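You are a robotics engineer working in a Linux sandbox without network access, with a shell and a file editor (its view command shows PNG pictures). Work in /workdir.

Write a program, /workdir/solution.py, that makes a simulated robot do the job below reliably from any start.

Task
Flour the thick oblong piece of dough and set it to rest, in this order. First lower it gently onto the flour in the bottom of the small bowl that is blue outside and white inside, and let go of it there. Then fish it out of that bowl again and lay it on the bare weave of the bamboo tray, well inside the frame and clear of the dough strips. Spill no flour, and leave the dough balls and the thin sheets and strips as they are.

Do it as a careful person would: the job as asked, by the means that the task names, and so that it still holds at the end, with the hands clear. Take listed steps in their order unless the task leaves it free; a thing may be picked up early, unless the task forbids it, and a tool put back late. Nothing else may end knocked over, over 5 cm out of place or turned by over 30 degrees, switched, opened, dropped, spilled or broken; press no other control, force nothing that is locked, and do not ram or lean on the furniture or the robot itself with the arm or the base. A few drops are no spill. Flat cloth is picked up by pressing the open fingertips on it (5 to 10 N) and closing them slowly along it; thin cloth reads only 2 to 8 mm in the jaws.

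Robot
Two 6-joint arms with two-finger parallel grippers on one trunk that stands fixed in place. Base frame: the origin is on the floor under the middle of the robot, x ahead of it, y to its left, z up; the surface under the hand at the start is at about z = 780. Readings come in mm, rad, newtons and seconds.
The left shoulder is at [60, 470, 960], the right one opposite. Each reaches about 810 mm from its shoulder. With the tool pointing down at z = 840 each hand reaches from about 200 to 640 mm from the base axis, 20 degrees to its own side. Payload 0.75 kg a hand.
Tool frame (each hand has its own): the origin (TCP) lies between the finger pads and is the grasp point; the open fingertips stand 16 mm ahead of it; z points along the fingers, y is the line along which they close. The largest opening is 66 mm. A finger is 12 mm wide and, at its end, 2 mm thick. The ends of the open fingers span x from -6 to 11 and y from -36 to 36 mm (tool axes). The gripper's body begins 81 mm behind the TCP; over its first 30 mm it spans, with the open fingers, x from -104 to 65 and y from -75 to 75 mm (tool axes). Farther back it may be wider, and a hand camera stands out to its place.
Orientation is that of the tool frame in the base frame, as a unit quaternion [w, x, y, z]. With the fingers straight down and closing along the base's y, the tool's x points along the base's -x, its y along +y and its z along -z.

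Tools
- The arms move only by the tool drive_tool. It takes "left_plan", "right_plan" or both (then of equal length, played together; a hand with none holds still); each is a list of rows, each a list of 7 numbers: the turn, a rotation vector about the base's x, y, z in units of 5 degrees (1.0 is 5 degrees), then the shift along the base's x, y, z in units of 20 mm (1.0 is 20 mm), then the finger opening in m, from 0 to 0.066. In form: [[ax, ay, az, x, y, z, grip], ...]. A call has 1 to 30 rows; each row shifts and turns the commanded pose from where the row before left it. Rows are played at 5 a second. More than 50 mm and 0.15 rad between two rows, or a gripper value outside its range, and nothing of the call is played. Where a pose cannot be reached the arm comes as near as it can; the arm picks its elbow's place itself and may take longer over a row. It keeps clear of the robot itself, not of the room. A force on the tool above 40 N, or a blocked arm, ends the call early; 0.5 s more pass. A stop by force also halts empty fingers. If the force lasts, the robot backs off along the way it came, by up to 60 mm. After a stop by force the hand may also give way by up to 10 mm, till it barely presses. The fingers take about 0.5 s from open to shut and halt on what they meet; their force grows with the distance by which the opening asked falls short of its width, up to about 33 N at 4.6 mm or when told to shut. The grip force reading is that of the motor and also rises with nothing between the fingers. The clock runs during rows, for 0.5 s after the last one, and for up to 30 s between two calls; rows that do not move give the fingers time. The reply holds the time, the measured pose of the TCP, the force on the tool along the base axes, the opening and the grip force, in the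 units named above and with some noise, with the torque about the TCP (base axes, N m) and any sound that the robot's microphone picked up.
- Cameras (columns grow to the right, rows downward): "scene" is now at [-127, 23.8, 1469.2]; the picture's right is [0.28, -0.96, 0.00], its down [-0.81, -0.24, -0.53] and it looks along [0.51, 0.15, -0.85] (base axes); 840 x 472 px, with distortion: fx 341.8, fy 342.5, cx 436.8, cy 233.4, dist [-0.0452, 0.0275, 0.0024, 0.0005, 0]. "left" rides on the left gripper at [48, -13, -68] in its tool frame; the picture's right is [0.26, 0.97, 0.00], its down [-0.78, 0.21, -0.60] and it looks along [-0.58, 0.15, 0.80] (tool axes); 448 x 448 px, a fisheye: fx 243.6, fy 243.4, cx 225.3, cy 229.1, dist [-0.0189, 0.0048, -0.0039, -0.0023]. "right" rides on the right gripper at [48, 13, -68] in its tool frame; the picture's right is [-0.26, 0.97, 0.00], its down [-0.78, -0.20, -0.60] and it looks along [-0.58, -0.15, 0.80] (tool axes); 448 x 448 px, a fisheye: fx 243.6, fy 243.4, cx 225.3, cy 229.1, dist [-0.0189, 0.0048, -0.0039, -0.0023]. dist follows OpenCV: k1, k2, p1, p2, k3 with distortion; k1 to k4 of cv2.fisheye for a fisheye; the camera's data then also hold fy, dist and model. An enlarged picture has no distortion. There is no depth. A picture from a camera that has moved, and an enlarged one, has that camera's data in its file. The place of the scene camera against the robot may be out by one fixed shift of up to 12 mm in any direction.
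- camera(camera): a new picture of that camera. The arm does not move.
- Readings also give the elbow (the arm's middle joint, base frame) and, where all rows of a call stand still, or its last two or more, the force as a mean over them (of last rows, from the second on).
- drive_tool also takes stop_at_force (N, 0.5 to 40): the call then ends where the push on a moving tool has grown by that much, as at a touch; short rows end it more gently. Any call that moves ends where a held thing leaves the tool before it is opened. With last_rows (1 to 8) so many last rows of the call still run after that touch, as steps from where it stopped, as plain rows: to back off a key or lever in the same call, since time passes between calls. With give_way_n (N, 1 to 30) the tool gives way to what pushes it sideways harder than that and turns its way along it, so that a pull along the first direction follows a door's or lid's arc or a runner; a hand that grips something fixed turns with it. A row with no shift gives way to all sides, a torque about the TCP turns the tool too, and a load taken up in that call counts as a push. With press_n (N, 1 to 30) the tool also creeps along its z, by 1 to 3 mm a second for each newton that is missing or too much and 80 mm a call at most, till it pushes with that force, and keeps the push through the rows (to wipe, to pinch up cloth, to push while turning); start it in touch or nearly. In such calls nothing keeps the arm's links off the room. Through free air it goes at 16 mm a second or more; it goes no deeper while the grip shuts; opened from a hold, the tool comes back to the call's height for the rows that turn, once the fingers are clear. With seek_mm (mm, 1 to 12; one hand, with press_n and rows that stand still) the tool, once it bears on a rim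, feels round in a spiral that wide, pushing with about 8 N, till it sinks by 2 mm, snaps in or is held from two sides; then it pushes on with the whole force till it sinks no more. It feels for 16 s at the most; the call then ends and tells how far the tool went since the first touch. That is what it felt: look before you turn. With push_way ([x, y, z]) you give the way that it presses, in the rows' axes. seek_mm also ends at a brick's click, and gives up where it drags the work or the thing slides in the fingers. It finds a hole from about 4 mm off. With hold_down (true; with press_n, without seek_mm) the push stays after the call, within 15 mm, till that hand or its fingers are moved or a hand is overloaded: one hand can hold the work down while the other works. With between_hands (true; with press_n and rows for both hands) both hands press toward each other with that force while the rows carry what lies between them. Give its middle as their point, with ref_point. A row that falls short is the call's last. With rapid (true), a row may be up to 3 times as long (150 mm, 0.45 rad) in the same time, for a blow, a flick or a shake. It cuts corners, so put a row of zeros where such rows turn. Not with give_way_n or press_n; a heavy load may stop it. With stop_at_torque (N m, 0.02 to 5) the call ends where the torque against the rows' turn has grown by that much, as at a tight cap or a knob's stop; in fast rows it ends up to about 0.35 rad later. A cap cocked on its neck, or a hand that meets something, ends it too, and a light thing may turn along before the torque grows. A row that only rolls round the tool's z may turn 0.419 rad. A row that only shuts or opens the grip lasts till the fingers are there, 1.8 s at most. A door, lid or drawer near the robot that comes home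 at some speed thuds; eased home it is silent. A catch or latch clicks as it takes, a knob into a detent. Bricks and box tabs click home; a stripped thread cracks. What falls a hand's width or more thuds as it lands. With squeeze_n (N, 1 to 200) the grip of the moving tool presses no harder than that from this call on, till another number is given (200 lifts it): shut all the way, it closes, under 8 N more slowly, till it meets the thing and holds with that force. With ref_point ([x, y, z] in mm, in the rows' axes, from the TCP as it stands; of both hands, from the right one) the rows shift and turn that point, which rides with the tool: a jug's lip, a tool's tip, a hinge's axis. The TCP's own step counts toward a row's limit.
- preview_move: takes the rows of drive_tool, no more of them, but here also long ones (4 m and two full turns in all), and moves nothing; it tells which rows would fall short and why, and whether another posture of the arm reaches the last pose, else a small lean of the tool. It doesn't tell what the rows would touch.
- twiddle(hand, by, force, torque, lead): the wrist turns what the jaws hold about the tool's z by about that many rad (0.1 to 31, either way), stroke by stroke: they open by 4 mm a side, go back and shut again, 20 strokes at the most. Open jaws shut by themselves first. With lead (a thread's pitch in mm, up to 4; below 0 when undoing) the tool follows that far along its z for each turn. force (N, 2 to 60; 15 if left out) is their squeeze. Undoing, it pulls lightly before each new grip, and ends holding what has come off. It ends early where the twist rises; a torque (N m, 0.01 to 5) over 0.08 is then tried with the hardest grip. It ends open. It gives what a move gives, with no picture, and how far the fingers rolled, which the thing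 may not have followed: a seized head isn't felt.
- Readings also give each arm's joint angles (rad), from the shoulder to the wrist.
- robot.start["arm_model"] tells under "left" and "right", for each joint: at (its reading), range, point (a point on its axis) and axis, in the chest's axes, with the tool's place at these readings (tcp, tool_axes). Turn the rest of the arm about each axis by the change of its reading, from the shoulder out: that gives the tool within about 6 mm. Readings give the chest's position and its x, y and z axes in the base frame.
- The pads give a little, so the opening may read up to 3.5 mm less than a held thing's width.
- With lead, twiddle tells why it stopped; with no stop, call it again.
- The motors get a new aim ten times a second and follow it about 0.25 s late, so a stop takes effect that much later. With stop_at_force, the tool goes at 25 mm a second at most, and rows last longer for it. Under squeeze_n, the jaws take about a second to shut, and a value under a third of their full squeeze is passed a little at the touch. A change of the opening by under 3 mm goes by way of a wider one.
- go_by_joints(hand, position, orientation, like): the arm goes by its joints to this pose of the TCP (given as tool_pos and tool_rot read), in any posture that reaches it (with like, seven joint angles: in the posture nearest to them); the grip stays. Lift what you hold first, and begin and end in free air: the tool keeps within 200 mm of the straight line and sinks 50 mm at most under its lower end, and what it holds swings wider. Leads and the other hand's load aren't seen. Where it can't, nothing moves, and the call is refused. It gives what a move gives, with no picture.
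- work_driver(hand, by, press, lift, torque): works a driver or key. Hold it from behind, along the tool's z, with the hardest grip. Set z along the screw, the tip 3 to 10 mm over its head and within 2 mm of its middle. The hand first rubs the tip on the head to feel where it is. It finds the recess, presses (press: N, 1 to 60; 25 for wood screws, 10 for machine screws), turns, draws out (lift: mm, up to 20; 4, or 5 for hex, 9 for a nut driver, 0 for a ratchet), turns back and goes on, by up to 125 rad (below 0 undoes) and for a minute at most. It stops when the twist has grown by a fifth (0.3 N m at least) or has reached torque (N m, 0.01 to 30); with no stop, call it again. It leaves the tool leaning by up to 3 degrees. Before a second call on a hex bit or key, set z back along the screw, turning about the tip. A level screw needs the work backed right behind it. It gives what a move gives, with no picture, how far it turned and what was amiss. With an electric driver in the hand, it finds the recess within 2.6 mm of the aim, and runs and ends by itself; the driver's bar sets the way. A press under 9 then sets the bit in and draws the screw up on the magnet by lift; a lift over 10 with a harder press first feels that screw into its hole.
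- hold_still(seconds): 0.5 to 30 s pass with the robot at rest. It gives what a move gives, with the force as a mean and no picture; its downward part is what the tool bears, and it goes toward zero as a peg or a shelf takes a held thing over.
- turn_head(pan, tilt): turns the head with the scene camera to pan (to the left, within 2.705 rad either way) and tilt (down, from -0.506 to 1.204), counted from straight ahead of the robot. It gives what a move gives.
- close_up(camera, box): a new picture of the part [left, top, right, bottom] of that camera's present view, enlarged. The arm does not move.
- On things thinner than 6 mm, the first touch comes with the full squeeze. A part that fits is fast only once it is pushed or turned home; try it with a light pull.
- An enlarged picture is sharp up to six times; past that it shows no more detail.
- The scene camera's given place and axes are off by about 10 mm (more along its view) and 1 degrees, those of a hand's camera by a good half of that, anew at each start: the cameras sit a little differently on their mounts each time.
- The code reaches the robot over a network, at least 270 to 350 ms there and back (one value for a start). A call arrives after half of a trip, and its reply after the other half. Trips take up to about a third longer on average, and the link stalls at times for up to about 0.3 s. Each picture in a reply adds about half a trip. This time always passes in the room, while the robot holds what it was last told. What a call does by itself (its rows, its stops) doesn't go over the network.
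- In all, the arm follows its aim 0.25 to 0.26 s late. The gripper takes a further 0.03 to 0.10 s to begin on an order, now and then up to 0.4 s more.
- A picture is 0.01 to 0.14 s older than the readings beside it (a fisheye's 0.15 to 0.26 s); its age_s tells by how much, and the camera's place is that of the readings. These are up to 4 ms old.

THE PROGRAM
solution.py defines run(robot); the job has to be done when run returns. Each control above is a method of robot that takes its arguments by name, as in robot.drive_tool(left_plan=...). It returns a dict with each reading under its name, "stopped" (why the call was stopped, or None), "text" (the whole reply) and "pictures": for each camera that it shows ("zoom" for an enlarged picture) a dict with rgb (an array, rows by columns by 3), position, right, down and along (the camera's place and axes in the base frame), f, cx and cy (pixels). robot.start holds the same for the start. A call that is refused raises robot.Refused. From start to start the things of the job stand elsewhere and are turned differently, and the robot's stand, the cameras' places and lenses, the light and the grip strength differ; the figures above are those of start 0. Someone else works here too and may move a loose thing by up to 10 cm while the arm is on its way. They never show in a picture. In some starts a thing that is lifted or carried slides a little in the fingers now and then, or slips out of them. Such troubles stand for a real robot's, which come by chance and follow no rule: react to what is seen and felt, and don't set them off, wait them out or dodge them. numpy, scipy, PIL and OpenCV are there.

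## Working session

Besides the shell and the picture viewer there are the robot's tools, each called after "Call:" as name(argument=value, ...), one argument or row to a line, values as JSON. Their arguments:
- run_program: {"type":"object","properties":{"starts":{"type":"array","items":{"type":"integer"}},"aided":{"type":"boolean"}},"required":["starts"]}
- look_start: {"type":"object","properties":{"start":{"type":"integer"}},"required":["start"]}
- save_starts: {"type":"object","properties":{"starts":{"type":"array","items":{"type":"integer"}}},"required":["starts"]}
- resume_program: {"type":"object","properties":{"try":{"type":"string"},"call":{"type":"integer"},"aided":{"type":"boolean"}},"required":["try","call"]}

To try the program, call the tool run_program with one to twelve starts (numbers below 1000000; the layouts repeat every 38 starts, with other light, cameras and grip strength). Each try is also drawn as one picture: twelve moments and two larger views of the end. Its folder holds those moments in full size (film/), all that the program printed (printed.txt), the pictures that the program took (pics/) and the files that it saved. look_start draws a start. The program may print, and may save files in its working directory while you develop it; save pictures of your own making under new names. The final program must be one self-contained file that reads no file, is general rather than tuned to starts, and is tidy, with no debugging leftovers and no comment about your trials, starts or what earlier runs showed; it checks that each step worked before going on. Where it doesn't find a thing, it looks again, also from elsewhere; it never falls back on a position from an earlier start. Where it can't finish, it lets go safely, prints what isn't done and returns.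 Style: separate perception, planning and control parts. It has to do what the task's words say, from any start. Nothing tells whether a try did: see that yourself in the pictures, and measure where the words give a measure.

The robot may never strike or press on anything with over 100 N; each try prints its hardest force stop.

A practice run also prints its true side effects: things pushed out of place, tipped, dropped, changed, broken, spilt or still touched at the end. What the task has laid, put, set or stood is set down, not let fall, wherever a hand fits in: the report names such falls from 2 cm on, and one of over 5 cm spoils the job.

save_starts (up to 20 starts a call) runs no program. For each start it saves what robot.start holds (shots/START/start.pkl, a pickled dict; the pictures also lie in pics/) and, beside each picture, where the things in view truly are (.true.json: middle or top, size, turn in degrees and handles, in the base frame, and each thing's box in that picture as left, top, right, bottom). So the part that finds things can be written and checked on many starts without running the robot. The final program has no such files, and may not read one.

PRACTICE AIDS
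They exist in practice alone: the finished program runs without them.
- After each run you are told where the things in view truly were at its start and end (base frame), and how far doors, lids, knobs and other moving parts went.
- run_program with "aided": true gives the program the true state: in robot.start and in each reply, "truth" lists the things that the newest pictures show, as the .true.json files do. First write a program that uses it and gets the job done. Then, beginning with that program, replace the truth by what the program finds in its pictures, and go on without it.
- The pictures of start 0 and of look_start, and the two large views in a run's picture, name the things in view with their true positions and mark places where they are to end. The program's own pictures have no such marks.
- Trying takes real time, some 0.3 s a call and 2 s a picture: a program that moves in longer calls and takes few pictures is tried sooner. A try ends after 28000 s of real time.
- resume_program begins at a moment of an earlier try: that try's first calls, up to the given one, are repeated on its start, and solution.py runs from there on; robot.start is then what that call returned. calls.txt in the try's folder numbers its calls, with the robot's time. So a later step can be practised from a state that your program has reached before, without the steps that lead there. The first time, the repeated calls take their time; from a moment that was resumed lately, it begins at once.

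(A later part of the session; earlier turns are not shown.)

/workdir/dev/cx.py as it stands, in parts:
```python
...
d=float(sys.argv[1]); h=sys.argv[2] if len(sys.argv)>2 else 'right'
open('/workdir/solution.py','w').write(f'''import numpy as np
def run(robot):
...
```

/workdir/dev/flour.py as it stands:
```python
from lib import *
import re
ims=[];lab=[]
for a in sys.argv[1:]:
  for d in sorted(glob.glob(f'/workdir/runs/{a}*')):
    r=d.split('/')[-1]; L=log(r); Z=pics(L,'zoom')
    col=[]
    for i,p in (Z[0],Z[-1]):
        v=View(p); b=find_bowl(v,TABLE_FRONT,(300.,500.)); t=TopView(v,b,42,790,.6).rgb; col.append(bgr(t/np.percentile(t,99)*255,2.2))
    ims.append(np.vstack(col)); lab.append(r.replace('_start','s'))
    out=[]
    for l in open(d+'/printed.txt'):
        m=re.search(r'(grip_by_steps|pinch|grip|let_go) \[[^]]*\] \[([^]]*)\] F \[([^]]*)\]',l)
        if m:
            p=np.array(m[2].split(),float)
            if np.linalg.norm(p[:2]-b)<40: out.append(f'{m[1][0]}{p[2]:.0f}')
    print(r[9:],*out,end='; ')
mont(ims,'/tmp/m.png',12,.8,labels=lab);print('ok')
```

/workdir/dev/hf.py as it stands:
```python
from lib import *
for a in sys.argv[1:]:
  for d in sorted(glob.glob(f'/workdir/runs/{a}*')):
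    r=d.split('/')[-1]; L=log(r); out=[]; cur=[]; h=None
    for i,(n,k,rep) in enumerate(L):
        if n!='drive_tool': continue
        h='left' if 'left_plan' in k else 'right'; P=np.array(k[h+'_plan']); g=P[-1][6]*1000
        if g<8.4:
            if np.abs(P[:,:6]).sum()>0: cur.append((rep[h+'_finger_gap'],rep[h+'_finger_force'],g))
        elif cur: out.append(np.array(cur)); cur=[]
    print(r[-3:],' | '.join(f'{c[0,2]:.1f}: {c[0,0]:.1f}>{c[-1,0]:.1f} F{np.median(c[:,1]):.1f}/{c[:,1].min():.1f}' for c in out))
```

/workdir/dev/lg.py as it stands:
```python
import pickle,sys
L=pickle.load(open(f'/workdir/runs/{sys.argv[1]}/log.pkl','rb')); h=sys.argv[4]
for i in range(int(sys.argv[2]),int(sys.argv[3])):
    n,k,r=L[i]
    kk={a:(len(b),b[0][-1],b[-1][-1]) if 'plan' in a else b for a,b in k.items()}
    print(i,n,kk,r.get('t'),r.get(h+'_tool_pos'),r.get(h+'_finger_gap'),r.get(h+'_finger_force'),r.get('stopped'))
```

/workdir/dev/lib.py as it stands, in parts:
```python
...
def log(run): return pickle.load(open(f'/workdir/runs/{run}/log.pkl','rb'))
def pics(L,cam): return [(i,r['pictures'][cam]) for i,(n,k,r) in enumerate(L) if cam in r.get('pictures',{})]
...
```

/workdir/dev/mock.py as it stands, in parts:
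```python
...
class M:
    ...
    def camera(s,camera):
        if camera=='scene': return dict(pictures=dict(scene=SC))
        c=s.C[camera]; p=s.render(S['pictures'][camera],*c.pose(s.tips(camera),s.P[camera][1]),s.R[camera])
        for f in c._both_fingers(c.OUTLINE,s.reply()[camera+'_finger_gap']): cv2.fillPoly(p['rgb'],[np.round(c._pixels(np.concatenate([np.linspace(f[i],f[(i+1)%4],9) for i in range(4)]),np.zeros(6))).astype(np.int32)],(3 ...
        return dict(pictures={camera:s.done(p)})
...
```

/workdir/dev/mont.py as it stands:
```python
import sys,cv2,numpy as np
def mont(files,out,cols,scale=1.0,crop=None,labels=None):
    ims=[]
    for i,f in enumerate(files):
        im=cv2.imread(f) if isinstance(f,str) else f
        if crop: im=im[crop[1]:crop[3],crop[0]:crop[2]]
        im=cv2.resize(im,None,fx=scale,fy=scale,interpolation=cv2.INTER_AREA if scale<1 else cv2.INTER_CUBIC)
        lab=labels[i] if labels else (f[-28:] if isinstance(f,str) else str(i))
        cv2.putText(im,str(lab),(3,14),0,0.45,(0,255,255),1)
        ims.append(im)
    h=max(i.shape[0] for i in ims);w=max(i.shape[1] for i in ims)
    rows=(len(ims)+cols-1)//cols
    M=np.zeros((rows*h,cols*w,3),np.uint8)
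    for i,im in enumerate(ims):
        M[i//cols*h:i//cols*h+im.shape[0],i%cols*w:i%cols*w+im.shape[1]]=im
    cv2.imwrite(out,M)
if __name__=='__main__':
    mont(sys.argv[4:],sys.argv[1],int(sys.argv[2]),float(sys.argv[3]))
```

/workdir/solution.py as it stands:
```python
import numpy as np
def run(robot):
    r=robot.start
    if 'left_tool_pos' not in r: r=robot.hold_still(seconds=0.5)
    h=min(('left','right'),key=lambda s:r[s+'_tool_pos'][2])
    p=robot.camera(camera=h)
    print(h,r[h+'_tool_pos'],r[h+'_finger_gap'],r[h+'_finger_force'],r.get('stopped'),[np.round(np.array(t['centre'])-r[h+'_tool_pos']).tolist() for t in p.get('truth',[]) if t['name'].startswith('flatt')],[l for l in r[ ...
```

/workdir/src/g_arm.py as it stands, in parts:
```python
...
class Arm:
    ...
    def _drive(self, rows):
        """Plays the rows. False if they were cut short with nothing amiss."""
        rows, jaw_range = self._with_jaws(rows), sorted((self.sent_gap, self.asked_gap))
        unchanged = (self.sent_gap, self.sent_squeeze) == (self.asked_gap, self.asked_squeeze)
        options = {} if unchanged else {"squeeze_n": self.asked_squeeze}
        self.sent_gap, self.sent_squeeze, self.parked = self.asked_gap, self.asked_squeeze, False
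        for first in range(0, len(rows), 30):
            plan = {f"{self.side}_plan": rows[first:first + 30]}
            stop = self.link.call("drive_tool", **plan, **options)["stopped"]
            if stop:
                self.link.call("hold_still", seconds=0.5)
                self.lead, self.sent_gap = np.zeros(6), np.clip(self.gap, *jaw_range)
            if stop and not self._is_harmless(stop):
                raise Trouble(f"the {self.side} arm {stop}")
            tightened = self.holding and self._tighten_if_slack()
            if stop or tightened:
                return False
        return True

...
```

View /tmp/m.png

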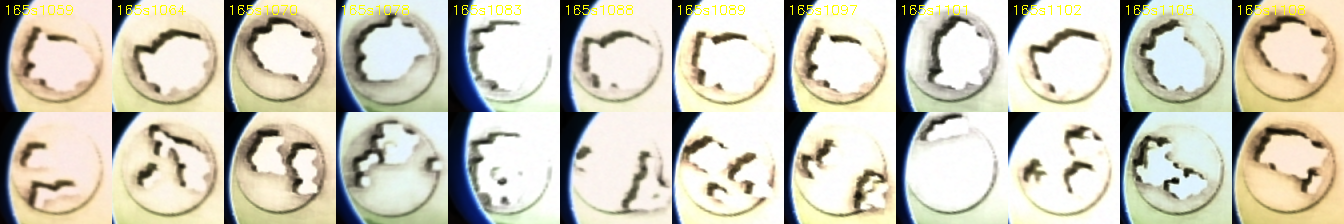

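```bash
cd /workdir/dev; python flour.py 134 157 2>&1 | tail -3; python hf.py 134 157
```

```text
323 l803 p799; 324 l800 p800; 325 l801 p797; 326 l800 p801; 327 l800 p799; 328 l802 p800; 356 l803 p799; 360 l799 p798; 370 l802 p798; 375 l801 p800; 382 l800 p799; 385 l801 p798; 1027 l803 p801; 1035 l796 p799; 1039 l800 p795; 1050; 1051 l800 p800; 1052 l800 p800; 1053 l799 p800; 1054 l800 p796; 1055 l799 p799; 1056 l803 p797; 1057 l796 p800; 1058 l801 p801; ok
323 7.0: 12.4>12.4 F1.2/0.7 | 4.5: 5.5>5.5 F3.0/2.2 | 7.0: 8.9>6.7 F1.2/0.2
324 7.0: 12.0>12.0 F1.4/0.6 | 4.5: 4.6>4.6 F1.9/1.4
325 7.0: 8.6>8.6 F2.0/1.6 | 4.5: 4.6>4.6 F3.2/2.4
326 7.0: 12.2>12.1 F1.4/1.0 | 4.5: 4.7>5.0 F1.8/1.2
327 7.0: 7.4>6.6 F3.1/2.8 | 4.5: 5.0>4.7 F3.7/3.3
328 7.0: 8.7>8.6 F2.2/1.9 | 7.0: 7.8>7.8 F1.6/1.1 | 4.5: 4.8>4.8 F2.3/2.0
356 7.0: 11.7>11.6 F1.6/0.7 | 4.5: 4.6>5.1 F1.4/1.1 | 4.5: 4.6>4.6 F3.0/2.4
360 7.0: 6.9>6.8 F3.4/2.8 | 4.5: 4.8>4.8 F3.8/3.5
370 7.0: 9.5>9.4 F1.7/1.2 | 4.5: 5.8>5.8 F2.1/1.6
375 7.0: 13.5>12.9 F1.4/0.8 | 7.0: 11.4>7.9 F1.4/0.9 | 4.5: 5.2>5.3 F2.4/1.4
382 7.0: 11.0>10.8 F1.4/0.9 | 4.5: 5.1>5.2 F1.4/0.8
385 7.0: 6.4>6.3 F2.5/2.1 | 4.5: 4.8>4.8 F3.7/3.4
027 7.0: 6.9>7.1 F2.4/1.5 | 4.5: 4.5>4.5 F2.3/1.9
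035 7.0: 10.1>10.1 F1.9/1.3 | 4.5: 5.2>5.1 F2.2/1.4
039 7.0: 6.8>6.4 F3.0/2.5 | 1.4: 3.4>3.4 F3.2/2.9
050 7.0: 8.9>8.3 F2.3/1.8 | 7.0: 7.1>7.0 F2.5/2.1 | 4.5: 4.1>4.1 F1.9/1.5
051 7.0: 8.1>8.3 F2.5/2.1 | 7.0: 6.7>6.6 F2.6/1.9 | 1.4: 2.7>3.3 F3.5/3.2
052 7.0: 7.9>8.3 F2.2/1.5 | 7.0: 6.7>6.7 F1.9/1.4 | 4.5: 5.0>5.0 F3.2/2.5
053 7.0: 7.2>7.0 F2.2/1.4 | 4.5: 4.7>5.0 F1.8/1.3
054 7.0: 7.4>7.4 F1.4/0.6 | 4.5: 5.2>5.3 F2.2/1.6
055 7.0: 7.2>7.2 F2.1/1.5 | 1.4: 3.8>4.0 F3.5/3.2
056 7.0: 8.2>8.2 F2.1/1.8 | 4.5: 4.3>4.3 F3.0/2.3
057 7.0: 8.5>8.3 F2.3/1.8 | 1.4: 4.2>4.2 F2.5/2.3
058 7.0: 6.8>6.8 F1.4/0.8 | 4.5: 4.8>4.7 F1.8/1.2
```

View /tmp/m.png

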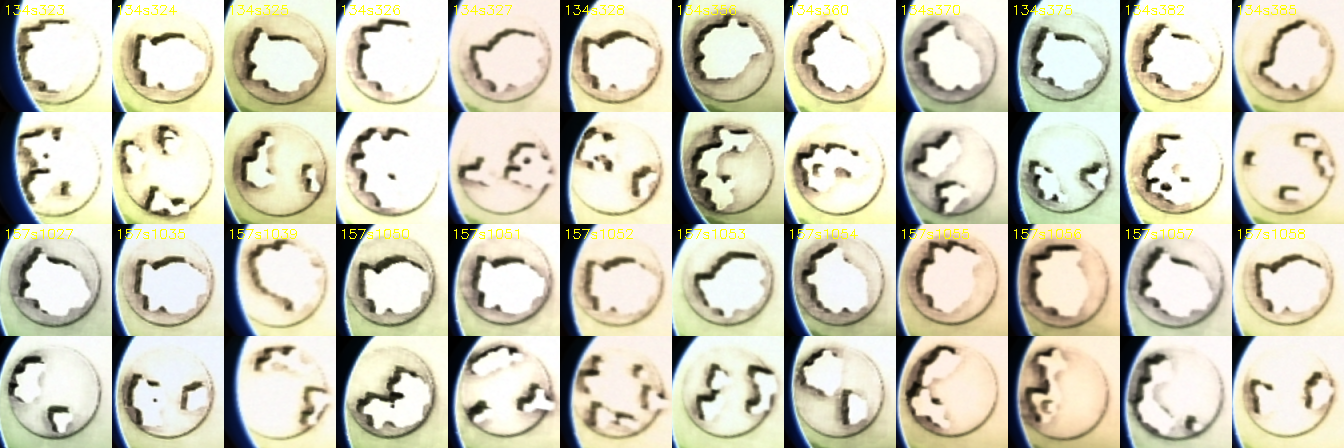

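```bash
cd /workdir/dev; cat lib.py | head -60; python - <<'E'
from lib import *
ims=[];lab=[]
for d in sorted(glob.glob('/workdir/runs/165_*')):
    r=d.split('/')[-1]; L=log(r)
    Z=[(i,p) for i,p in pics(L,'zoom') if L[i][1]['camera']!='scene']
    i,p=Z[-1]
    im=cv2.resize(np.ascontiguousarray(p['rgb'][...,::-1]),(330,330),interpolation=cv2.INTER_AREA); ims.append(im); lab.append(r[-4:])
mont(ims,'/tmp/m.png',4,1,labels=lab)
E
```

```text
import glob,pickle,json,sys,time
for f in sorted(glob.glob('/workdir/src/*.py')): exec(open(f).read())
from mont import mont
np.set_printoptions(precision=2,suppress=True,linewidth=200)
def start(s): return pickle.load(open(f'/workdir/shots/{s}/start.pkl','rb'))
def truth(s):
    T={}
    for c in ['scene','left','right']:
        for t in json.load(open(f'/workdir/shots/{s%38}/pics/000_{c}.true.json'))['things']: T.setdefault(t['name'],t)
    return T
def log(run): return pickle.load(open(f'/workdir/runs/{run}/log.pkl','rb'))
def pics(L,cam): return [(i,r['pictures'][cam]) for i,(n,k,r) in enumerate(L) if cam in r.get('pictures',{})]
def pose(r,h):
    q=r[h+'_tool_rot']; return np.array(r[h+'_tool_pos'],float),Rotation.from_quat(list(q[1:])+[q[0]]).as_matrix()
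def last(L,i):
    while 'left_tool_pos' not in L[i][2]: i-=1
    return L[i][2]
def bgr(a,g=1): return np.ascontiguousarray((255*(np.clip(a[...,::-1],0,255)/255.)**g).astype(np.uint8))
class _Lk: pass
def hview(L,i):
    """hand view of call i as the program had it"""
    side,p=list(L[i][2]['pictures'].items())[0]
    lk=_Lk(); lk.readings=L[0][2]; a=Arm(lk,side)
    d=p.get('dbg')
    if d is None:
        d=dict([q['dbg'] for j,q in pics(L,side) if j<i and 'dbg' in q][-1]); d['gap']=last(L,i)[side+'_finger_gap']; d['loaded']=d['gap']<15
    a.camera.error=d['mount']; a.error=HandError(a.shoulder,d['err'])
    return a.view(Shot(p,d['gap'],d['loaded']))
def true(L,i,name='flatt'):
    for j in range(i%len(L),-1,-1):
        for t in L[j][2].get('truth') or []:
            if t['name'].startswith(name): return t
def gray(f,lo,hi): return cv2.applyColorMap(np.clip((f-lo)/(hi-lo)*255,0,255).astype(np.uint8),cv2.COLORMAP_TURBO)
def filepic(path):
    d=json.load(open(path[:-4]+'.json')); d['rgb']=cv2.imread(path)[...,::-1].copy(); return d
```

View /tmp/m.png

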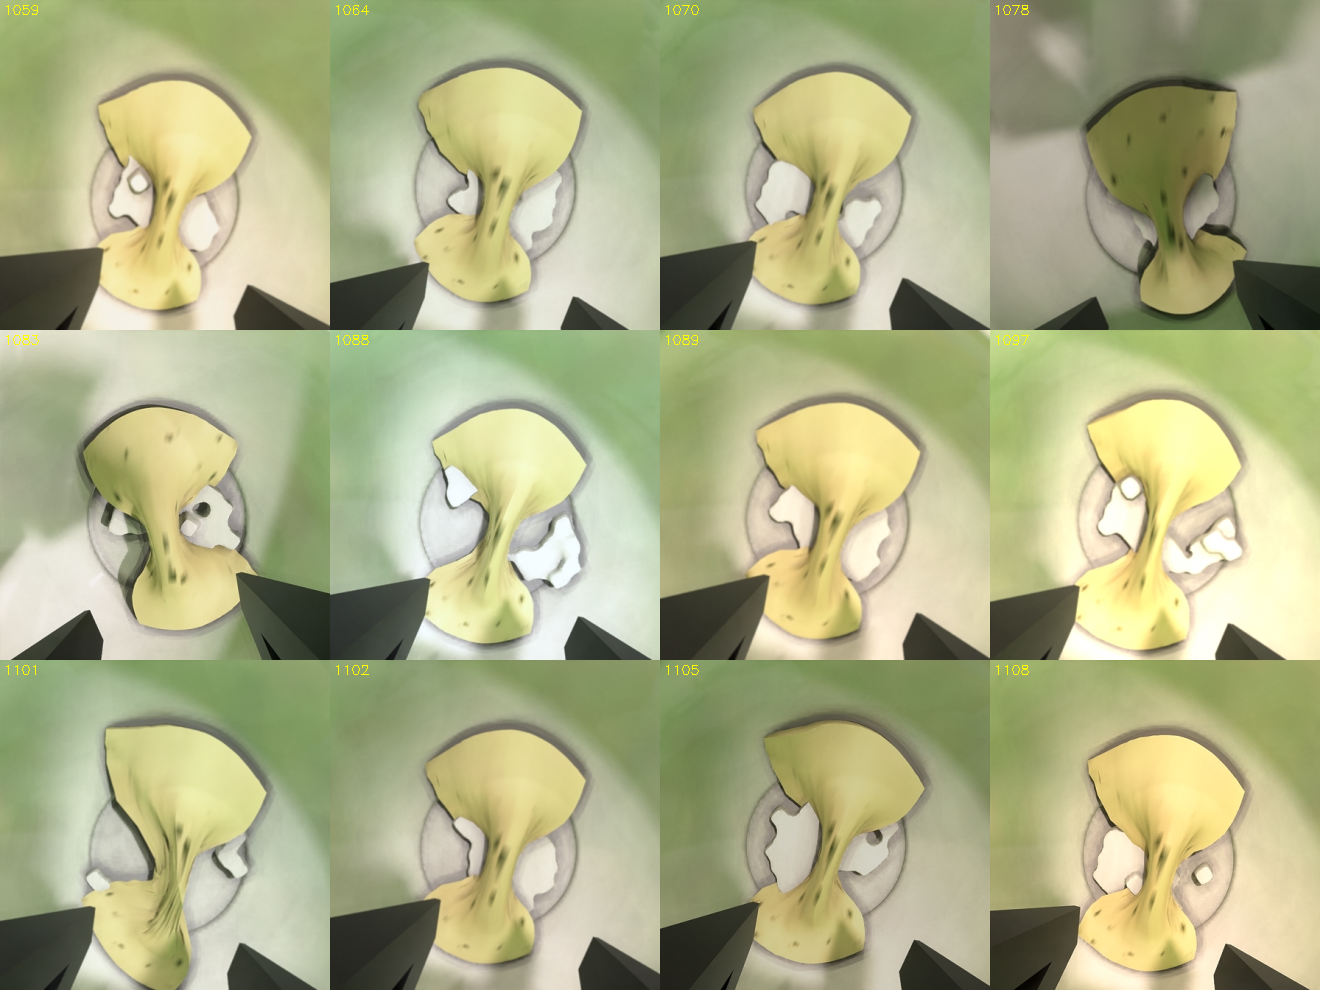

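```bash
cd /workdir/dev; python - <<'E'
from lib import *
ims=[];lab=[]
r='165_start1101'; L=log(r)
P=sorted(pics(L,'left')+pics(L,'right'),key=lambda x:x[0])
print([(i,L[i][1].get('camera')) for i,p in P])
for i,p in P:
    if 55<i<95:
        im=cv2.resize(np.ascontiguousarray(p['rgb'][30:290,95:355,::-1]),(330,330),interpolation=cv2.INTER_CUBIC); ims.append(im); lab.append(str(i))
mont(ims,'/tmp/m.png',4,1,labels=lab)
E
sed -n 1,200p ../runs/165_start1101/printed.txt | cut -c1-170 | grep -n -E "grip|let_go|plan_grasp|sink_to|ease|pick|straddle" | head -40
```

```text
[(0, None), (0, None), (7, 'right'), (9, 'right'), (11, 'right'), (13, 'right'), (19, 'right'), (21, 'right'), (23, 'right'), (25, 'right'), (27, 'right'), (54, 'left'), (56, 'left'), (58, 'left'), (60, 'left'), (66, 'left'), (68, 'left'), (70, 'left'), (72, 'left'), (88, 'left'), (90, 'left'), (92, 'left'), (106, 'left'), (108, 'left'), (111, 'left')]
5:    site_at Site(place=array([ 449.1, -233.2]), z=780.0, in_bowl=False, crease=None)
6:    plan_grasp [ 449.  -233.2] yaw 90 w 66.0 mid [ 449.1 -233.2] area 5024
7:    site_at Site(place=array([371.1,  86.6]), z=803.0, in_bowl=True, crease=None)
23:    site_at Site(place=array([ 475.7, -215.5]), z=780.0, in_bowl=False, crease=None)
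24:    plan_grasp [ 476.  -215.5] yaw 90 w 68.0 mid [ 475.7 -215.5] area 5220
25:    site_at Site(place=array([395.5, 106.9]), z=803.0, in_bowl=True, crease=None)
26:    relay_site Site(place=array([318., -56.]), z=780.0, in_bowl=False, crease=None)
29:    plan_grasp [ 472.  -210.9] yaw 86 w 60.8 mid [ 472.  -210.9] area 4400
32:    plan_grasp [ 471.4 -211.1] yaw 84 w 60.3 mid [ 471.4 -211.1] area 4364
35:    plan_grasp [ 471.  -213.4] yaw 84 w 59.3 mid [ 471.4 -211.5] area 4290
38:    plan_grasp [ 471.5 -211.5] yaw 86 w 59.1 mid [ 471.7 -211.5] area 4247
45:[35] t63 grip [14.   8.2] [ 471.4 -213.7  781.8] F [ 4.  3. -0.] gap 8.5 2.7
60:[48] t86 let_go [66.] [320.3 -57.9 784.2] F [ 1.  1. -1.] gap 66.1 0.1
65:    site_at Site(place=array([312.5, -57.9]), z=780.0, in_bowl=False, crease=None)
66:    plan_grasp [313.  -57.9] yaw 90 w 42.0 mid [312.5 -57.9] area 4924
67:    site_at Site(place=array([395.5, 106.9]), z=803.0, in_bowl=True, crease=None)
83:    site_at Site(place=array([315. , -62.9]), z=780.0, in_bowl=False, crease=None)
84:    plan_grasp [315.2 -60.9] yaw 88 w 42.0 mid [315.  -62.9] area 4932
85:    site_at Site(place=array([398.6, 102.2]), z=803.0, in_bowl=True, crease=None)
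88:    plan_grasp [315.  -59.8] yaw 84 w 34.6 mid [316.8 -59.9] area 4423
91:    plan_grasp [314.2 -59.6] yaw 84 w 33.1 mid [315.9 -59.8] area 4339
94:    plan_grasp [314.2 -60. ] yaw 82 w 33.7 mid [315.6 -60.2] area 4315
97:    plan_grasp [314.3 -61. ] yaw 82 w 33.2 mid [315.7 -61.2] area 4364
103:[81] t156 grip [11.  7.] [311.8 -56.3 780.1] F [ 2. -4.  0.] gap 7.3 3.0
126:[100] t181 let_go [38.] [398.2 103.5 803.8] F [-2.  4. -3.] gap 38.0 0.0
131:    site_at Site(place=array([398. , 102.4]), z=803.0, in_bowl=True, crease=None)
132:    plan_grasp [399.5 103.1] yaw -54 w 42.2 mid [401.8  97.3] area 4303
133:    tray_site Site(place=array([688.2, 485. ]), z=789.0, in_bowl=False, crease=None)
140:    plan_grasp [396.6 103.6] yaw 135 w 23.8 mid [395.9 100. ] area 3889
144:    plan_grasp [396.7 104.5] yaw 135 w 22.6 mid [396.4 101.3] area 3845
172:[143] t248 let_go [66.] [683.1 476.4 798.9] F [13. -0.  2.] gap 65.9 0.1
177:    site_at Site(place=array([740.9, 487.9]), z=789.0, in_bowl=False, crease=None)
178:    plan_grasp [742.  486.6] yaw 38 w 35.3 mid [740.9 487.9] area 2376
```

View /tmp/m.png

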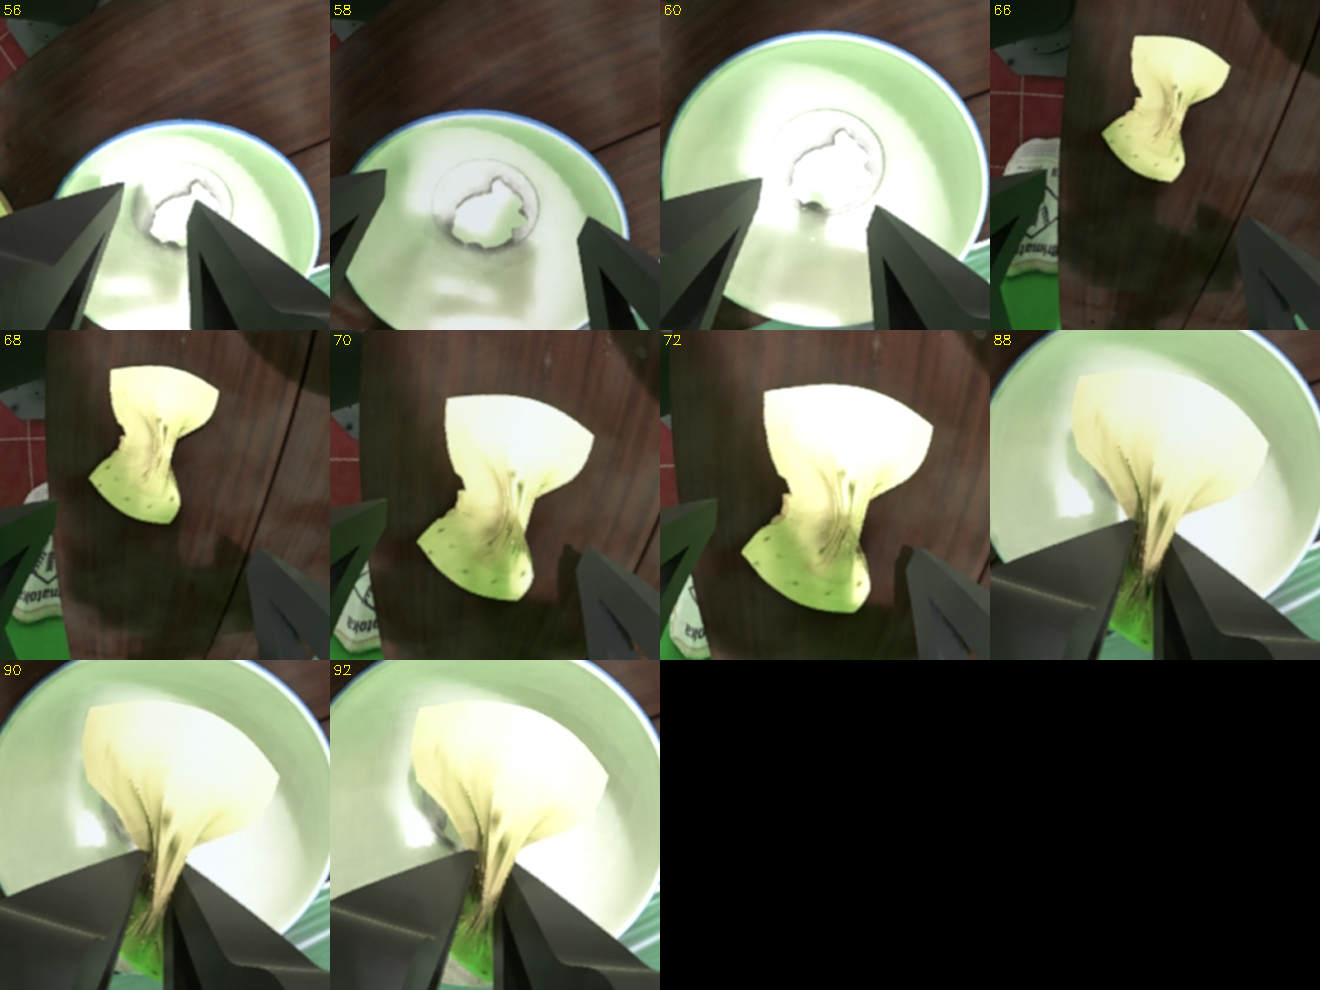

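```bash
cd /workdir/dev; sed -n 36,48p ../runs/165_start1101/printed.txt | cut -c1-170; python - <<'E'
import glob,re,numpy as np
for d in sorted(glob.glob('/workdir/runs/165_*')+glob.glob('/workdir/runs/157_*')+glob.glob('/workdir/runs/134_*')):
    T=open(d+'/printed.txt').read().split('\n'); out=[]; g=None
    for l in T:
        m=re.search(r'plan_grasp \[([^]]*)\] yaw (\S+) w (\S+)',l)
        if m: g=(np.array(m[1].split(),float),np.radians(float(m[2])),float(m[3]))
        m=re.search(r' (grip|pinch) \[[^]]*\] \[([^]]*)\] F \[([^]]*)\] gap (\S+) (\S+)',l)
        if m:
            p=np.array(m[2].split(),float); a=np.array([-np.sin(g[1]),np.cos(g[1])])
            out.append(f'{m[1]} w{g[2]:.0f} off{(p[:2]-g[0])@a:+.1f} z{p[2]:.1f} g{m[4]}')
    print(d[-13:].replace('_start',' '),' | '.join(out))
E
```

```text
[24] t48 r [ 471.3 -213.8  811.1] err [ 0.3 -0.3  1.1] rot [ 0.4 -0.2  0.1] hd -96 lean 0 F [2. 2. 6.] gap 65.8 0.0
[25] pic ['right']
    plan_grasp [ 471.5 -211.5] yaw 86 w 59.1 mid [ 471.7 -211.5] area 4247
[26] t50 r [ 472.  -213.3  795.7] err [ 0.5 -1.8  0.7] rot [-0.5 -0.1 -0.1] hd -94 lean 1 F [-12.  -9.   3.] gap 65.8 0.1
[27] pic ['right']
[28] t52 sink [12.7] [ 475.8 -210.5  785.3] F [4. 1. 6.] gap 65.8 0.1
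[29] t53 sink [2.] [ 475.8 -210.6  784.6] F [3. 0. 6.] gap 65.8 0.0
[30] t54 sink [-2.6] [ 475.4 -210.5  783.8] F [-4. -3.  4.] gap 65.8 0.0
[31] t55 _relax [] [ 471.8 -212.7  781.2] F [12.  7. -2.] gap 65.8 0.1
[35] t63 grip [14.   8.2] [ 471.4 -213.7  781.8] F [ 4.  3. -0.] gap 8.5 2.7
[36] t65 r [ 472.8 -213.4  819.5] err [ 1.4  0.3 -2.5] rot [-0.1  0.  -0.1] hd -94 lean 0 F [ -0.   0. -10.] gap 8.5 2.1
[37] t67 r [ 474.4 -212.8  874.5] err [1.6 0.6 0.5] rot [ 0.2 -0.  -0.2] hd -94 lean 0 F [ 1.  1. -9.] gap 8.4 1.8
    yaw_for 85
/134 323 grip w61 off+0.1 z780.3 g12.5 | pinch w23 off+1.6 z799.2 g5.5 | grip w48 off+4.5 z781.0 g12.1
/134 324 grip w61 off+7.1 z780.6 g12.0 | pinch w21 off+0.1 z799.6 g4.6
/134 325 grip w62 off+2.4 z781.3 g8.7 | pinch w20 off+0.8 z797.4 g4.6
/134 326 grip w62 off-0.2 z781.9 g15.5 | pinch w22 off-0.4 z800.9 g4.7
/134 327 grip w60 off+2.7 z779.6 g10.9 | pinch w23 off-1.3 z799.1 g5.0
/134 328 grip w61 off+5.8 z780.1 g9.1 | grip w22 off+2.3 z778.5 g7.8 | pinch w20 off-1.9 z799.9 g4.8
/134 356 grip w61 off-0.6 z779.9 g11.7 | pinch w24 off-2.3 z799.4 g4.6 | pinch w29 off+0.6 z781.9 g4.9
/134 360 grip w62 off-0.5 z781.9 g10.9 | pinch w24 off+0.0 z798.4 g4.8
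/134 370 grip w63 off-2.7 z783.4 g10.2 | pinch w21 off+1.5 z797.7 g5.8
/134 375 grip w62 off+0.6 z781.5 g14.2 | grip w31 off-0.7 z783.3 g11.4 | pinch w24 off+3.6 z800.2 g5.2
/134 382 grip w61 off-0.5 z781.7 g11.2 | pinch w24 off-0.3 z798.9 g5.1
/134 385 grip w61 off-1.0 z781.7 g10.8 | pinch w20 off-1.1 z797.5 g4.8
157 1027 grip w60 off-0.2 z779.4 g6.9 | pinch w16 off-2.7 z800.7 g4.8
157 1035 grip w60 off+3.2 z779.1 g10.2 | pinch w24 off-4.0 z799.1 g5.2
157 1039 grip w62 off+0.6 z783.9 g6.9 | pinch w19 off+1.1 z794.8 g3.3
157 1050 grip w60 off+1.5 z780.5 g9.0 | grip w22 off+2.1 z780.4 g7.1 | pinch w17 off-0.1 z799.9 g4.1
157 1051 grip w62 off+1.1 z783.4 g8.4 | grip w18 off+1.3 z783.1 g6.9 | pinch w18 off+1.7 z799.6 g1.1
157 1052 grip w60 off-0.8 z781.0 g8.0 | grip w23 off-1.9 z783.5 g6.9 | pinch w20 off+1.6 z800.3 g5.0
157 1053 grip w60 off+0.2 z780.7 g7.2 | pinch w23 off-1.1 z800.0 g4.7
157 1054 grip w63 off-3.2 z784.4 g7.4 | pinch w19 off-0.5 z796.2 g5.2
157 1055 grip w60 off-1.2 z783.0 g7.2 | pinch w18 off-1.6 z799.4 g3.8
157 1056 grip w61 off-1.1 z782.4 g8.3 | pinch w18 off-3.3 z797.0 g4.3
157 1057 grip w60 off-0.7 z779.4 g8.2 | pinch w21 off-2.6 z800.4 g4.2
157 1058 grip w62 off-3.1 z783.5 g6.8 | pinch w24 off+1.1 z801.0 g4.8
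165 1059 grip w62 off-1.9 z782.4 g9.1 | grip w21 off-0.3 z781.0 g8.2 | pinch w21 off-1.6 z800.5 g4.5
165 1064 grip w61 off-1.4 z781.6 g8.5 | grip w24 off+0.8 z781.1 g8.0 | pinch w24 off-0.0 z800.4 g4.8
165 1070 grip w59 off+2.1 z777.7 g9.1 | grip w25 off+1.5 z780.6 g7.2 | pinch w20 off-0.1 z801.0 g5.5
165 1078 grip w61 off+1.2 z782.5 g9.5 | pinch w24 off-0.8 z801.5 g4.6 | pinch w31 off+0.4 z782.3 g4.9
165 1083 grip w61 off-0.9 z782.2 g8.7 | pinch w23 off+0.2 z802.4 g5.3 | pinch w30 off-3.7 z785.0 g5.2
165 1088 grip w61 off-1.8 z781.8 g7.2 | grip w18 off-1.4 z780.5 g6.7 | pinch w17 off+0.4 z800.4 g4.7
165 1089 grip w63 off-1.6 z784.5 g8.7 | grip w22 off+1.2 z781.5 g6.6 | pinch w21 off-0.8 z801.6 g4.7
165 1097 grip w61 off+1.2 z781.7 g7.7 | grip w18 off-1.9 z781.5 g5.3 | pinch w18 off-0.9 z801.2 g4.9
165 1101 grip w59 off-0.1 z781.8 g8.5 | grip w33 off+3.1 z780.1 g7.3 | pinch w23 off-1.8 z801.9 g4.9
165 1102 grip w62 off+1.0 z779.9 g7.8 | grip w22 off+0.1 z781.6 g7.1 | pinch w18 off-0.9 z800.3 g5.4
165 1105 grip w64 off+1.1 z785.0 g9.4 | grip w21 off-3.5 z785.0 g7.5 | pinch w13 off+0.5 z801.1 g4.1
165 1108 grip w60 off-0.9 z777.7 g10.2 | grip w24 off+2.4 z780.0 g8.4 | pinch w16 off-1.4 z800.4 g4.7
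```

```bash
cd /workdir/dev; cat > rpl.py <<'E'
"""rpl.py run from to side : replay the calls from..to with a hand picture after each (jaw ramps split in 3)"""
import sys,pickle
L=pickle.load(open(f'/workdir/runs/{sys.argv[1]}/log.pkl','rb')); h=sys.argv[4]
C=[]
for n,k,r in L[int(sys.argv[2]):int(sys.argv[3])+1]:
    if n=='drive_tool' and len(k[h+'_plan'])>10 and k[h+'_plan'][0][6]!=k[h+'_plan'][-1][6]:
        P=k[h+'_plan']
        for a,b in ((0,4),(4,9),(9,99)): C.append((n,{**k,h+'_plan':P[a:b]}))
    elif n in('drive_tool','hold_still'): C.append((n,k))
open('/workdir/solution.py','w').write(f'''
C={C!r}
def run(robot):
    h={h!r}
    robot.camera(camera=h)
    for n,k in C:
        r=getattr(robot,n)(**k); robot.camera(camera=h)
        print(r[h+'_tool_pos'],r[h+'_force'],r[h+'_finger_gap'],r[h+'_finger_force'],r['stopped'])
'''.replace('np.float64',''))
E
python rpl.py 165_start1101 28 36 right; python lg.py 165_start1101 26 38 right | cut -c1-150
```

```text
26 drive_tool {'right_plan': (4, 0.066, 0.066)} 49.6 [472.4, -213.8, 816.3] 65.8 0.1 None
27 camera {'camera': 'right'} None None None None None
28 drive_tool {'right_plan': (4, 0.066, 0.066)} 51.7 [475.9, -211.1, 805.9] 65.8 0.1 None
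29 drive_tool {'right_plan': (1, 0.066, 0.066)} 52.7 [475.9, -211.2, 805.2] 65.8 0.0 None
30 drive_tool {'right_plan': (1, 0.066, 0.066)} 53.7 [475.6, -211.1, 804.4] 65.8 0.0 None
31 drive_tool {'right_plan': (1, 0.066, 0.066)} 54.7 [472.1, -213.2, 801.8] 65.8 0.1 None
32 drive_tool {'right_plan': (14, 0.062285714285714285, 0.014), 'squeeze_n': 200.0} 59.3 [472.3, -214.1, 802.0] 12.5 2.8 None
33 drive_tool {'right_plan': (1, 0.008199999999999999, 0.008199999999999999), 'squeeze_n': 4.0} 60.8 [471.7, -214.2, 802.1] 8.9 3.8 None
34 drive_tool {'right_plan': (1, 0.008199999999999999, 0.008199999999999999)} 61.8 [471.8, -214.2, 802.3] 8.6 3.3 None
35 drive_tool {'right_plan': (1, 0.008199999999999999, 0.008199999999999999), 'squeeze_n': 2.0} 62.8 [471.8, -214.2, 802.4] 8.5 2.7 None
36 drive_tool {'right_plan': (6, 0.008199999999999999, 0.008199999999999999)} 64.8 [473.2, -214.0, 840.1] 8.5 2.1 None
37 drive_tool {'right_plan': (5, 0.008199999999999999, 0.008199999999999999)} 66.6 [474.8, -213.4, 895.1] 8.4 1.8 None
```

Call:
resume_program(
  try="165_start1101",
  call=26,
)

```text
start 1101: the program ran to its end; ended at 72 s after 23 calls; force stops 0; side effects: dough piece is still touched; picture: runs/170_start1101/film.png
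truly, at the start (base frame, mm): flattened dough piece middle [477.0, -215.0, 784.0]; cereal bowl middle [394.0, 103.0, 814.0], turned -168.0 degrees; bamboo tray middle [780.0, 422.0, 796.0], turned -90.0 degrees; floury dough bowl middle [658.0, 58.0, 827.0], turned -90.0 degrees; dough lump middle [666.0, 74.0, 827.0]; purple spatula middle [572.0, -296.0, 784.0], turned -151.0 degrees
truly, at the end (base frame, mm): flattened dough piece middle [475.0, -216.0, 816.0]; cereal bowl middle [394.0, 103.0, 814.0], turned -168.0 degrees; bamboo tray middle [780.0, 422.0, 796.0], turned -90.0 degrees; purple spatula middle [572.0, -296.0, 784.0], turned -151.0 degrees; dough sheet middle [726.0, -285.0, 782.0]; pasta machine crank middle [553.0, -495.0, 871.0], turned to -0.0 degrees (shut 0.0, open 360.0); dough sheet middle [790.0, -286.0, 782.0]; floury dough bowl middle [658.0, 58.0, 827.0], turned -90.0 degrees; dough lump middle [666.0, 74.0, 827.0]; plain roller middle [616.0, -548.0, 880.0], turned to -0.0 degrees (shut 0.0, open 360.0); dough sheet middle [854.0, -276.0, 782.0]; thickness dial middle [718.0, -536.0, 880.0], turned to 45.0 degrees (shut 0.0, open 270.0); right wide noodle roller middle [612.0, -617.0, 887.0], turned to 0.0 degrees (shut 0.0, open 360.0)
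truly, parts that move: pasta machine crank turns from 0 (shut) to 360 (open) degrees: -0 at the start, -0 to -0 on the way, -0 at the end; right wide noodle roller turns from 0 (shut) to 360 (open) degrees: 0 at the start, 0 to 0 on the way, 0 at the end; plain roller turns from 0 (shut) to 360 (open) degrees: -0 at the start, -0 to -0 on the way, -0 at the end; right fine noodle roller turns from 0 (shut) to 360 (open) degrees: 0 at the start, 0 to 0 on the way, 0 at the end; thickness dial turns from 0 (shut) to 270 (open) degrees: 45 at the start, 45 to 45 on the way, 45 at the end
[475.6, -211.2, 805.9] [0.9, -0.5, 5.4] 65.5 0.1 None
[475.4, -211.3, 804.2] [0.1, -0.2, 5.2] 65.5 0.0 None
[475.1, -210.9, 803.7] [-4.7, -3.5, 3.5] 65.5 0.1 None
[472.9, -212.5, 801.9] [12.5, 7.7, -2.4] 65.5 0.1 None
[472.7, -213.7, 801.8] [7.9, 4.7, -3.1] 51.3 0.0 None
[472.0, -214.0, 801.6] [11.0, 7.4, -1.2] 35.5 0.1 None
[471.9, -214.1, 801.7] [5.3, 3.5, -0.8] 16.6 0.2 None
[471.1, -214.6, 801.9] [-3.9, -2.2, 0.3] 10.2 2.7 None
[471.2, -214.5, 802.2] [-2.2, -1.7, 0.4] 10.1 2.9 None
[471.7, -214.0, 802.2] [-4.9, -2.4, -0.1] 8.8 0.6 stopped in row 1 (right hand): the held thing left the tool; the commanded pose is now the measured one
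[473.1, -215.0, 836.6] [-0.5, 0.9, -9.9] 7.7 0.6 None
```

```bash
cd /workdir/dev; python - <<'E'
from lib import *
fs=sorted(glob.glob('/workdir/runs/170_start1101/pics/*right.png'))
ims=[cv2.resize(cv2.imread(f)[30:290,85:365],(336,312),interpolation=cv2.INTER_CUBIC) for f in fs]
mont(ims,'/tmp/m.png',4,1,labels=[str(i) for i in range(len(ims))])
E
```

```text
(no output)
```

View /tmp/m.png

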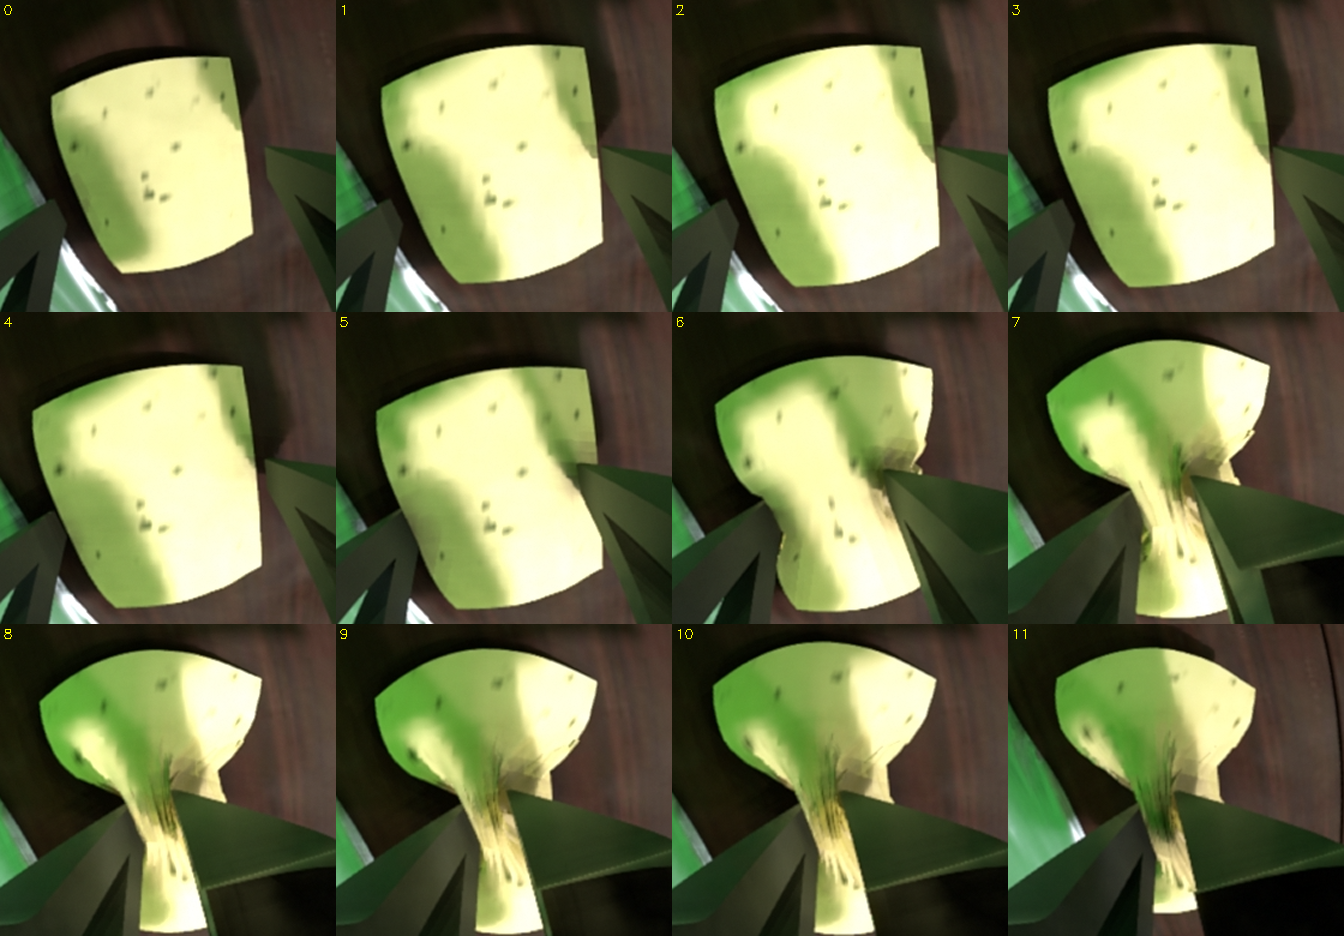

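```bash
cd /workdir/dev; cat > td.py <<'E'
import glob,re,sys,numpy as np
for a in sys.argv[1:]:
  for d in sorted(glob.glob(f'/workdir/runs/{a}_*')):
    T=open(d+'/printed.txt').read().split('\n'); out=[]; g=None
    for l in T:
        m=re.search(r'plan_grasp \[([^]]*)\] yaw (\S+) w (\S+)',l)
        if m: g=(np.array(m[1].split(),float),np.radians(float(m[2])),float(m[3])); out=[]
        m=re.search(r' (sink|_relax|grip) \[([^]]*)\] \[([^]]*)\] F \[([^]]*)\] gap (\S+) (\S+)',l)
        if m:
            p=np.array(m[3].split(),float); a=np.array([-np.sin(g[1]),np.cos(g[1])]); F=np.array(m[4].split(),float)
            out.append(f"{m[2].split()[0] if m[1]=='sink' else m[1][:3]}:{p[2]-780:.1f}/{F[2]:.0f}"+(f'({(p[:2]-g[0])@a:+.1f})' if not out or m[1]!='sink' else ''))
            if m[1]=='grip': break
    print(d[-4:],' '.join(out))
E
python td.py 165 157 134
```

```text
1059 12.1:3.2/5(-1.8) 2.:1.4/5 2.:1.2/10 2.:1.1/12 -3.7:1.0/9 _re:1.6/-2(-1.7) gri:2.4/-2(-1.9)
1064 12.3:2.7/6(+0.4) 2.:0.6/8 2.:0.5/11 2.:0.5/13 -3.9:0.5/8 _re:0.9/-1(-0.3) gri:1.6/-1(-1.4)
1070 12.4:3.3/6(+1.9) 2.:0.4/6 2.:-1.8/6 2.:-2.8/10 2.:-2.9/13 -2.9:-2.9/9 _re:-2.6/-3(+2.2) gri:-2.3/-0(+2.1)
1078 10.7:3.1/6(+0.2) 2.:1.7/9 2.:1.6/14 2.:1.6/17 -3.9:1.6/11 _re:1.6/-3(+0.6) gri:2.5/-1(+1.2)
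1083 13.5:2.2/6(+0.4) 2.:0.5/9 2.:0.5/9 2.:0.4/13 -3.9:0.5/5 _re:0.9/-4(+1.0) gri:2.2/-0(-0.9)
1088 13.8:3.1/6(-1.3) 2.:0.9/5 2.:0.7/13 2.:0.6/18 -3.7:0.7/10 _re:0.8/-1(-1.4) gri:1.8/-1(-1.8)
1089 10.9:4.2/7(-1.4) 2.:4.2/12 2.:4.2/15 -4.2:4.1/9 _re:3.8/-2(-0.9) gri:4.5/-1(-1.6)
1097 11.8:1.9/6(-0.2) 2.:1.6/11 2.:1.6/15 -3.7:1.5/9 _re:1.7/-1(-0.2) gri:1.7/-1(+1.2)
1101 12.7:5.3/6(-4.2) 2.:4.6/6 -2.6:3.8/4 _re:1.2/-2(-0.4) gri:1.8/-0(-0.1)
1102 10.1:2.6/4(+1.3) 2.:1.2/5 2.:-0.1/8 2.:-0.3/14 2.:-0.3/15 -3.8:-0.3/9 _re:-0.2/0(+0.9) gri:-0.1/1(+1.0)
1105 11.7:4.7/12(+0.7) 2.:4.7/12 -2.7:4.7/10 _re:4.5/-2(+1.6) gri:5.0/0(+1.1)
1108 12.1:3.0/6(-1.2) 2.:1.1/6 2.:-0.9/6 2.:-3.2/7 2.:-3.4/13 2.:-3.5/14 -3.7:-3.5/11 _re:-3.2/-2(-0.8) gri:-2.3/-0(-0.9)
1027 11.:4.2/5(-0.6) 2.:1.6/5 2.:-0.3/6 2.:-1.0/10 2.:-1.1/14 -3.2:-1.1/8 _re:-0.9/-3(+0.6) gri:-0.6/-0(-0.2)
1035 11.7:2.3/6(+1.2) 2.:-0.3/6 2.:-1.1/10 2.:-1.1/14 -3.2:-1.1/9 _re:-1.0/-3(+1.6) gri:-0.9/-0(+3.2)
1039 11.9:4.8/4(-1.5) 2.:3.8/4 2.:3.7/11 -3.7:3.7/5 _re:3.5/-4(-1.6) gri:3.9/-0(+0.6)
1050 12.2:3.9/6(+1.7) 2.:1.4/6 2.:0.1/8 2.:0.1/12 2.:0.0/18 -3.9:0.1/11 _re:0.3/-1(+1.7) gri:0.5/-0(+1.5)
1051 11.6:3.2/7(+0.3) 2.:2.9/12 2.:2.9/14 -3.7:2.8/10 _re:2.8/-1(+0.2) gri:3.4/-0(+1.1)
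1052 11.2:4.5/6(-0.0) 2.:2.0/6 2.:0.5/10 2.:0.4/12 2.:0.4/18 -3.9:0.4/11 _re:0.4/1(-0.3) gri:1.0/0(-0.8)
1053 11.6:3.3/6(+0.9) 2.:0.8/5 2.:-0.3/8 2.:-0.3/11 2.:-0.5/14 -3.8:-0.5/10 _re:-0.3/0(+1.1) gri:0.7/-0(+0.2)
1054 14.4:3.6/10(-2.7) 2.:3.6/10 2.:3.6/14 -4.:3.5/10 _re:3.3/-3(-2.7) gri:4.4/1(-3.2)
1055 12.:2.5/6(+0.4) 2.:1.3/8 2.:1.3/13 2.:1.2/18 -3.9:1.3/11 _re:1.6/-1(+0.5) gri:3.0/-1(-1.2)
1056 12.2:2.3/6(+1.2) 2.:0.8/8 2.:0.7/11 2.:0.7/14 -3.9:0.8/9 _re:0.8/-2(+0.8) gri:2.4/-0(-1.1)
1057 11.9:5.5/6(-3.1) 2.:3.5/5 2.:0.9/5 2.:-0.3/7 2.:-0.2/10 2.:-0.3/16 -3.9:-0.2/10 _re:-0.3/2(-3.4) gri:-0.6/0(-0.7)
1058 11.4:5.6/6(-4.5) 2.:4.1/6 2.:3.6/11 2.:3.6/15 -3.5:3.6/9 _re:3.6/-1(-4.6) gri:3.5/-0(-3.1)
t323 12.4:5.0/5(-4.4) 2.:3.2/4 2.:1.1/5 2.:0.7/7 2.:0.6/10 -2.5:0.6/9 gri:0.3/1(+0.1)
t324 12.3:2.0/5(+1.5) 2.:0.8/8 2.:0.8/12 2.:0.8/17 -3.:0.8/12 gri:0.6/0(+7.1)
t325 12.:1.6/4(+1.2) 2.:1.0/8 2.:0.9/12 -2.3:0.9/8 gri:1.3/1(+2.4)
t326 11.6:1.9/6(+1.0) 2.:1.7/11 2.:1.6/14 -2.7:1.6/9 gri:1.9/7(-0.2)
t327 11.6:3.5/5(-0.9) 2.:1.0/5 2.:-0.1/9 2.:-0.2/12 2.:-0.2/16 -2.9:-0.2/14 gri:-0.4/0(+2.7)
t328 12.8:3.3/5(+1.2) 2.:0.5/6 2.:0.1/10 2.:0.1/13 -2.6:0.1/11 gri:0.1/-0(+5.8)
t356 12.4:2.7/6(+0.6) 2.:0.2/5 2.:-0.1/10 2.:-0.2/14 -2.6:-0.2/11 gri:-0.1/-0(-0.6)
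t360 11.2:3.5/5(+1.6) 2.:2.0/8 2.:1.9/12 2.:1.8/15 -2.8:1.8/10 gri:1.9/0(-0.5)
t370 11.7:4.9/5(-3.4) 2.:4.0/7 2.:4.0/10 -3.:3.9/6 gri:3.4/4(-2.7)
t375 10.2:3.3/6(+1.8) 2.:1.5/8 2.:1.4/12 2.:1.3/16 -2.8:1.3/12 gri:1.5/8(+0.6)
t382 9.2:3.6/6(-0.2) 2.:1.7/8 2.:1.5/12 2.:1.6/15 -2.9:1.6/9 gri:1.7/6(-0.5)
t385 10.3:3.2/5(+0.5) 2.:1.8/8 2.:1.6/10 2.:1.6/13 -2.8:1.6/11 gri:1.7/4(-1.0)
```

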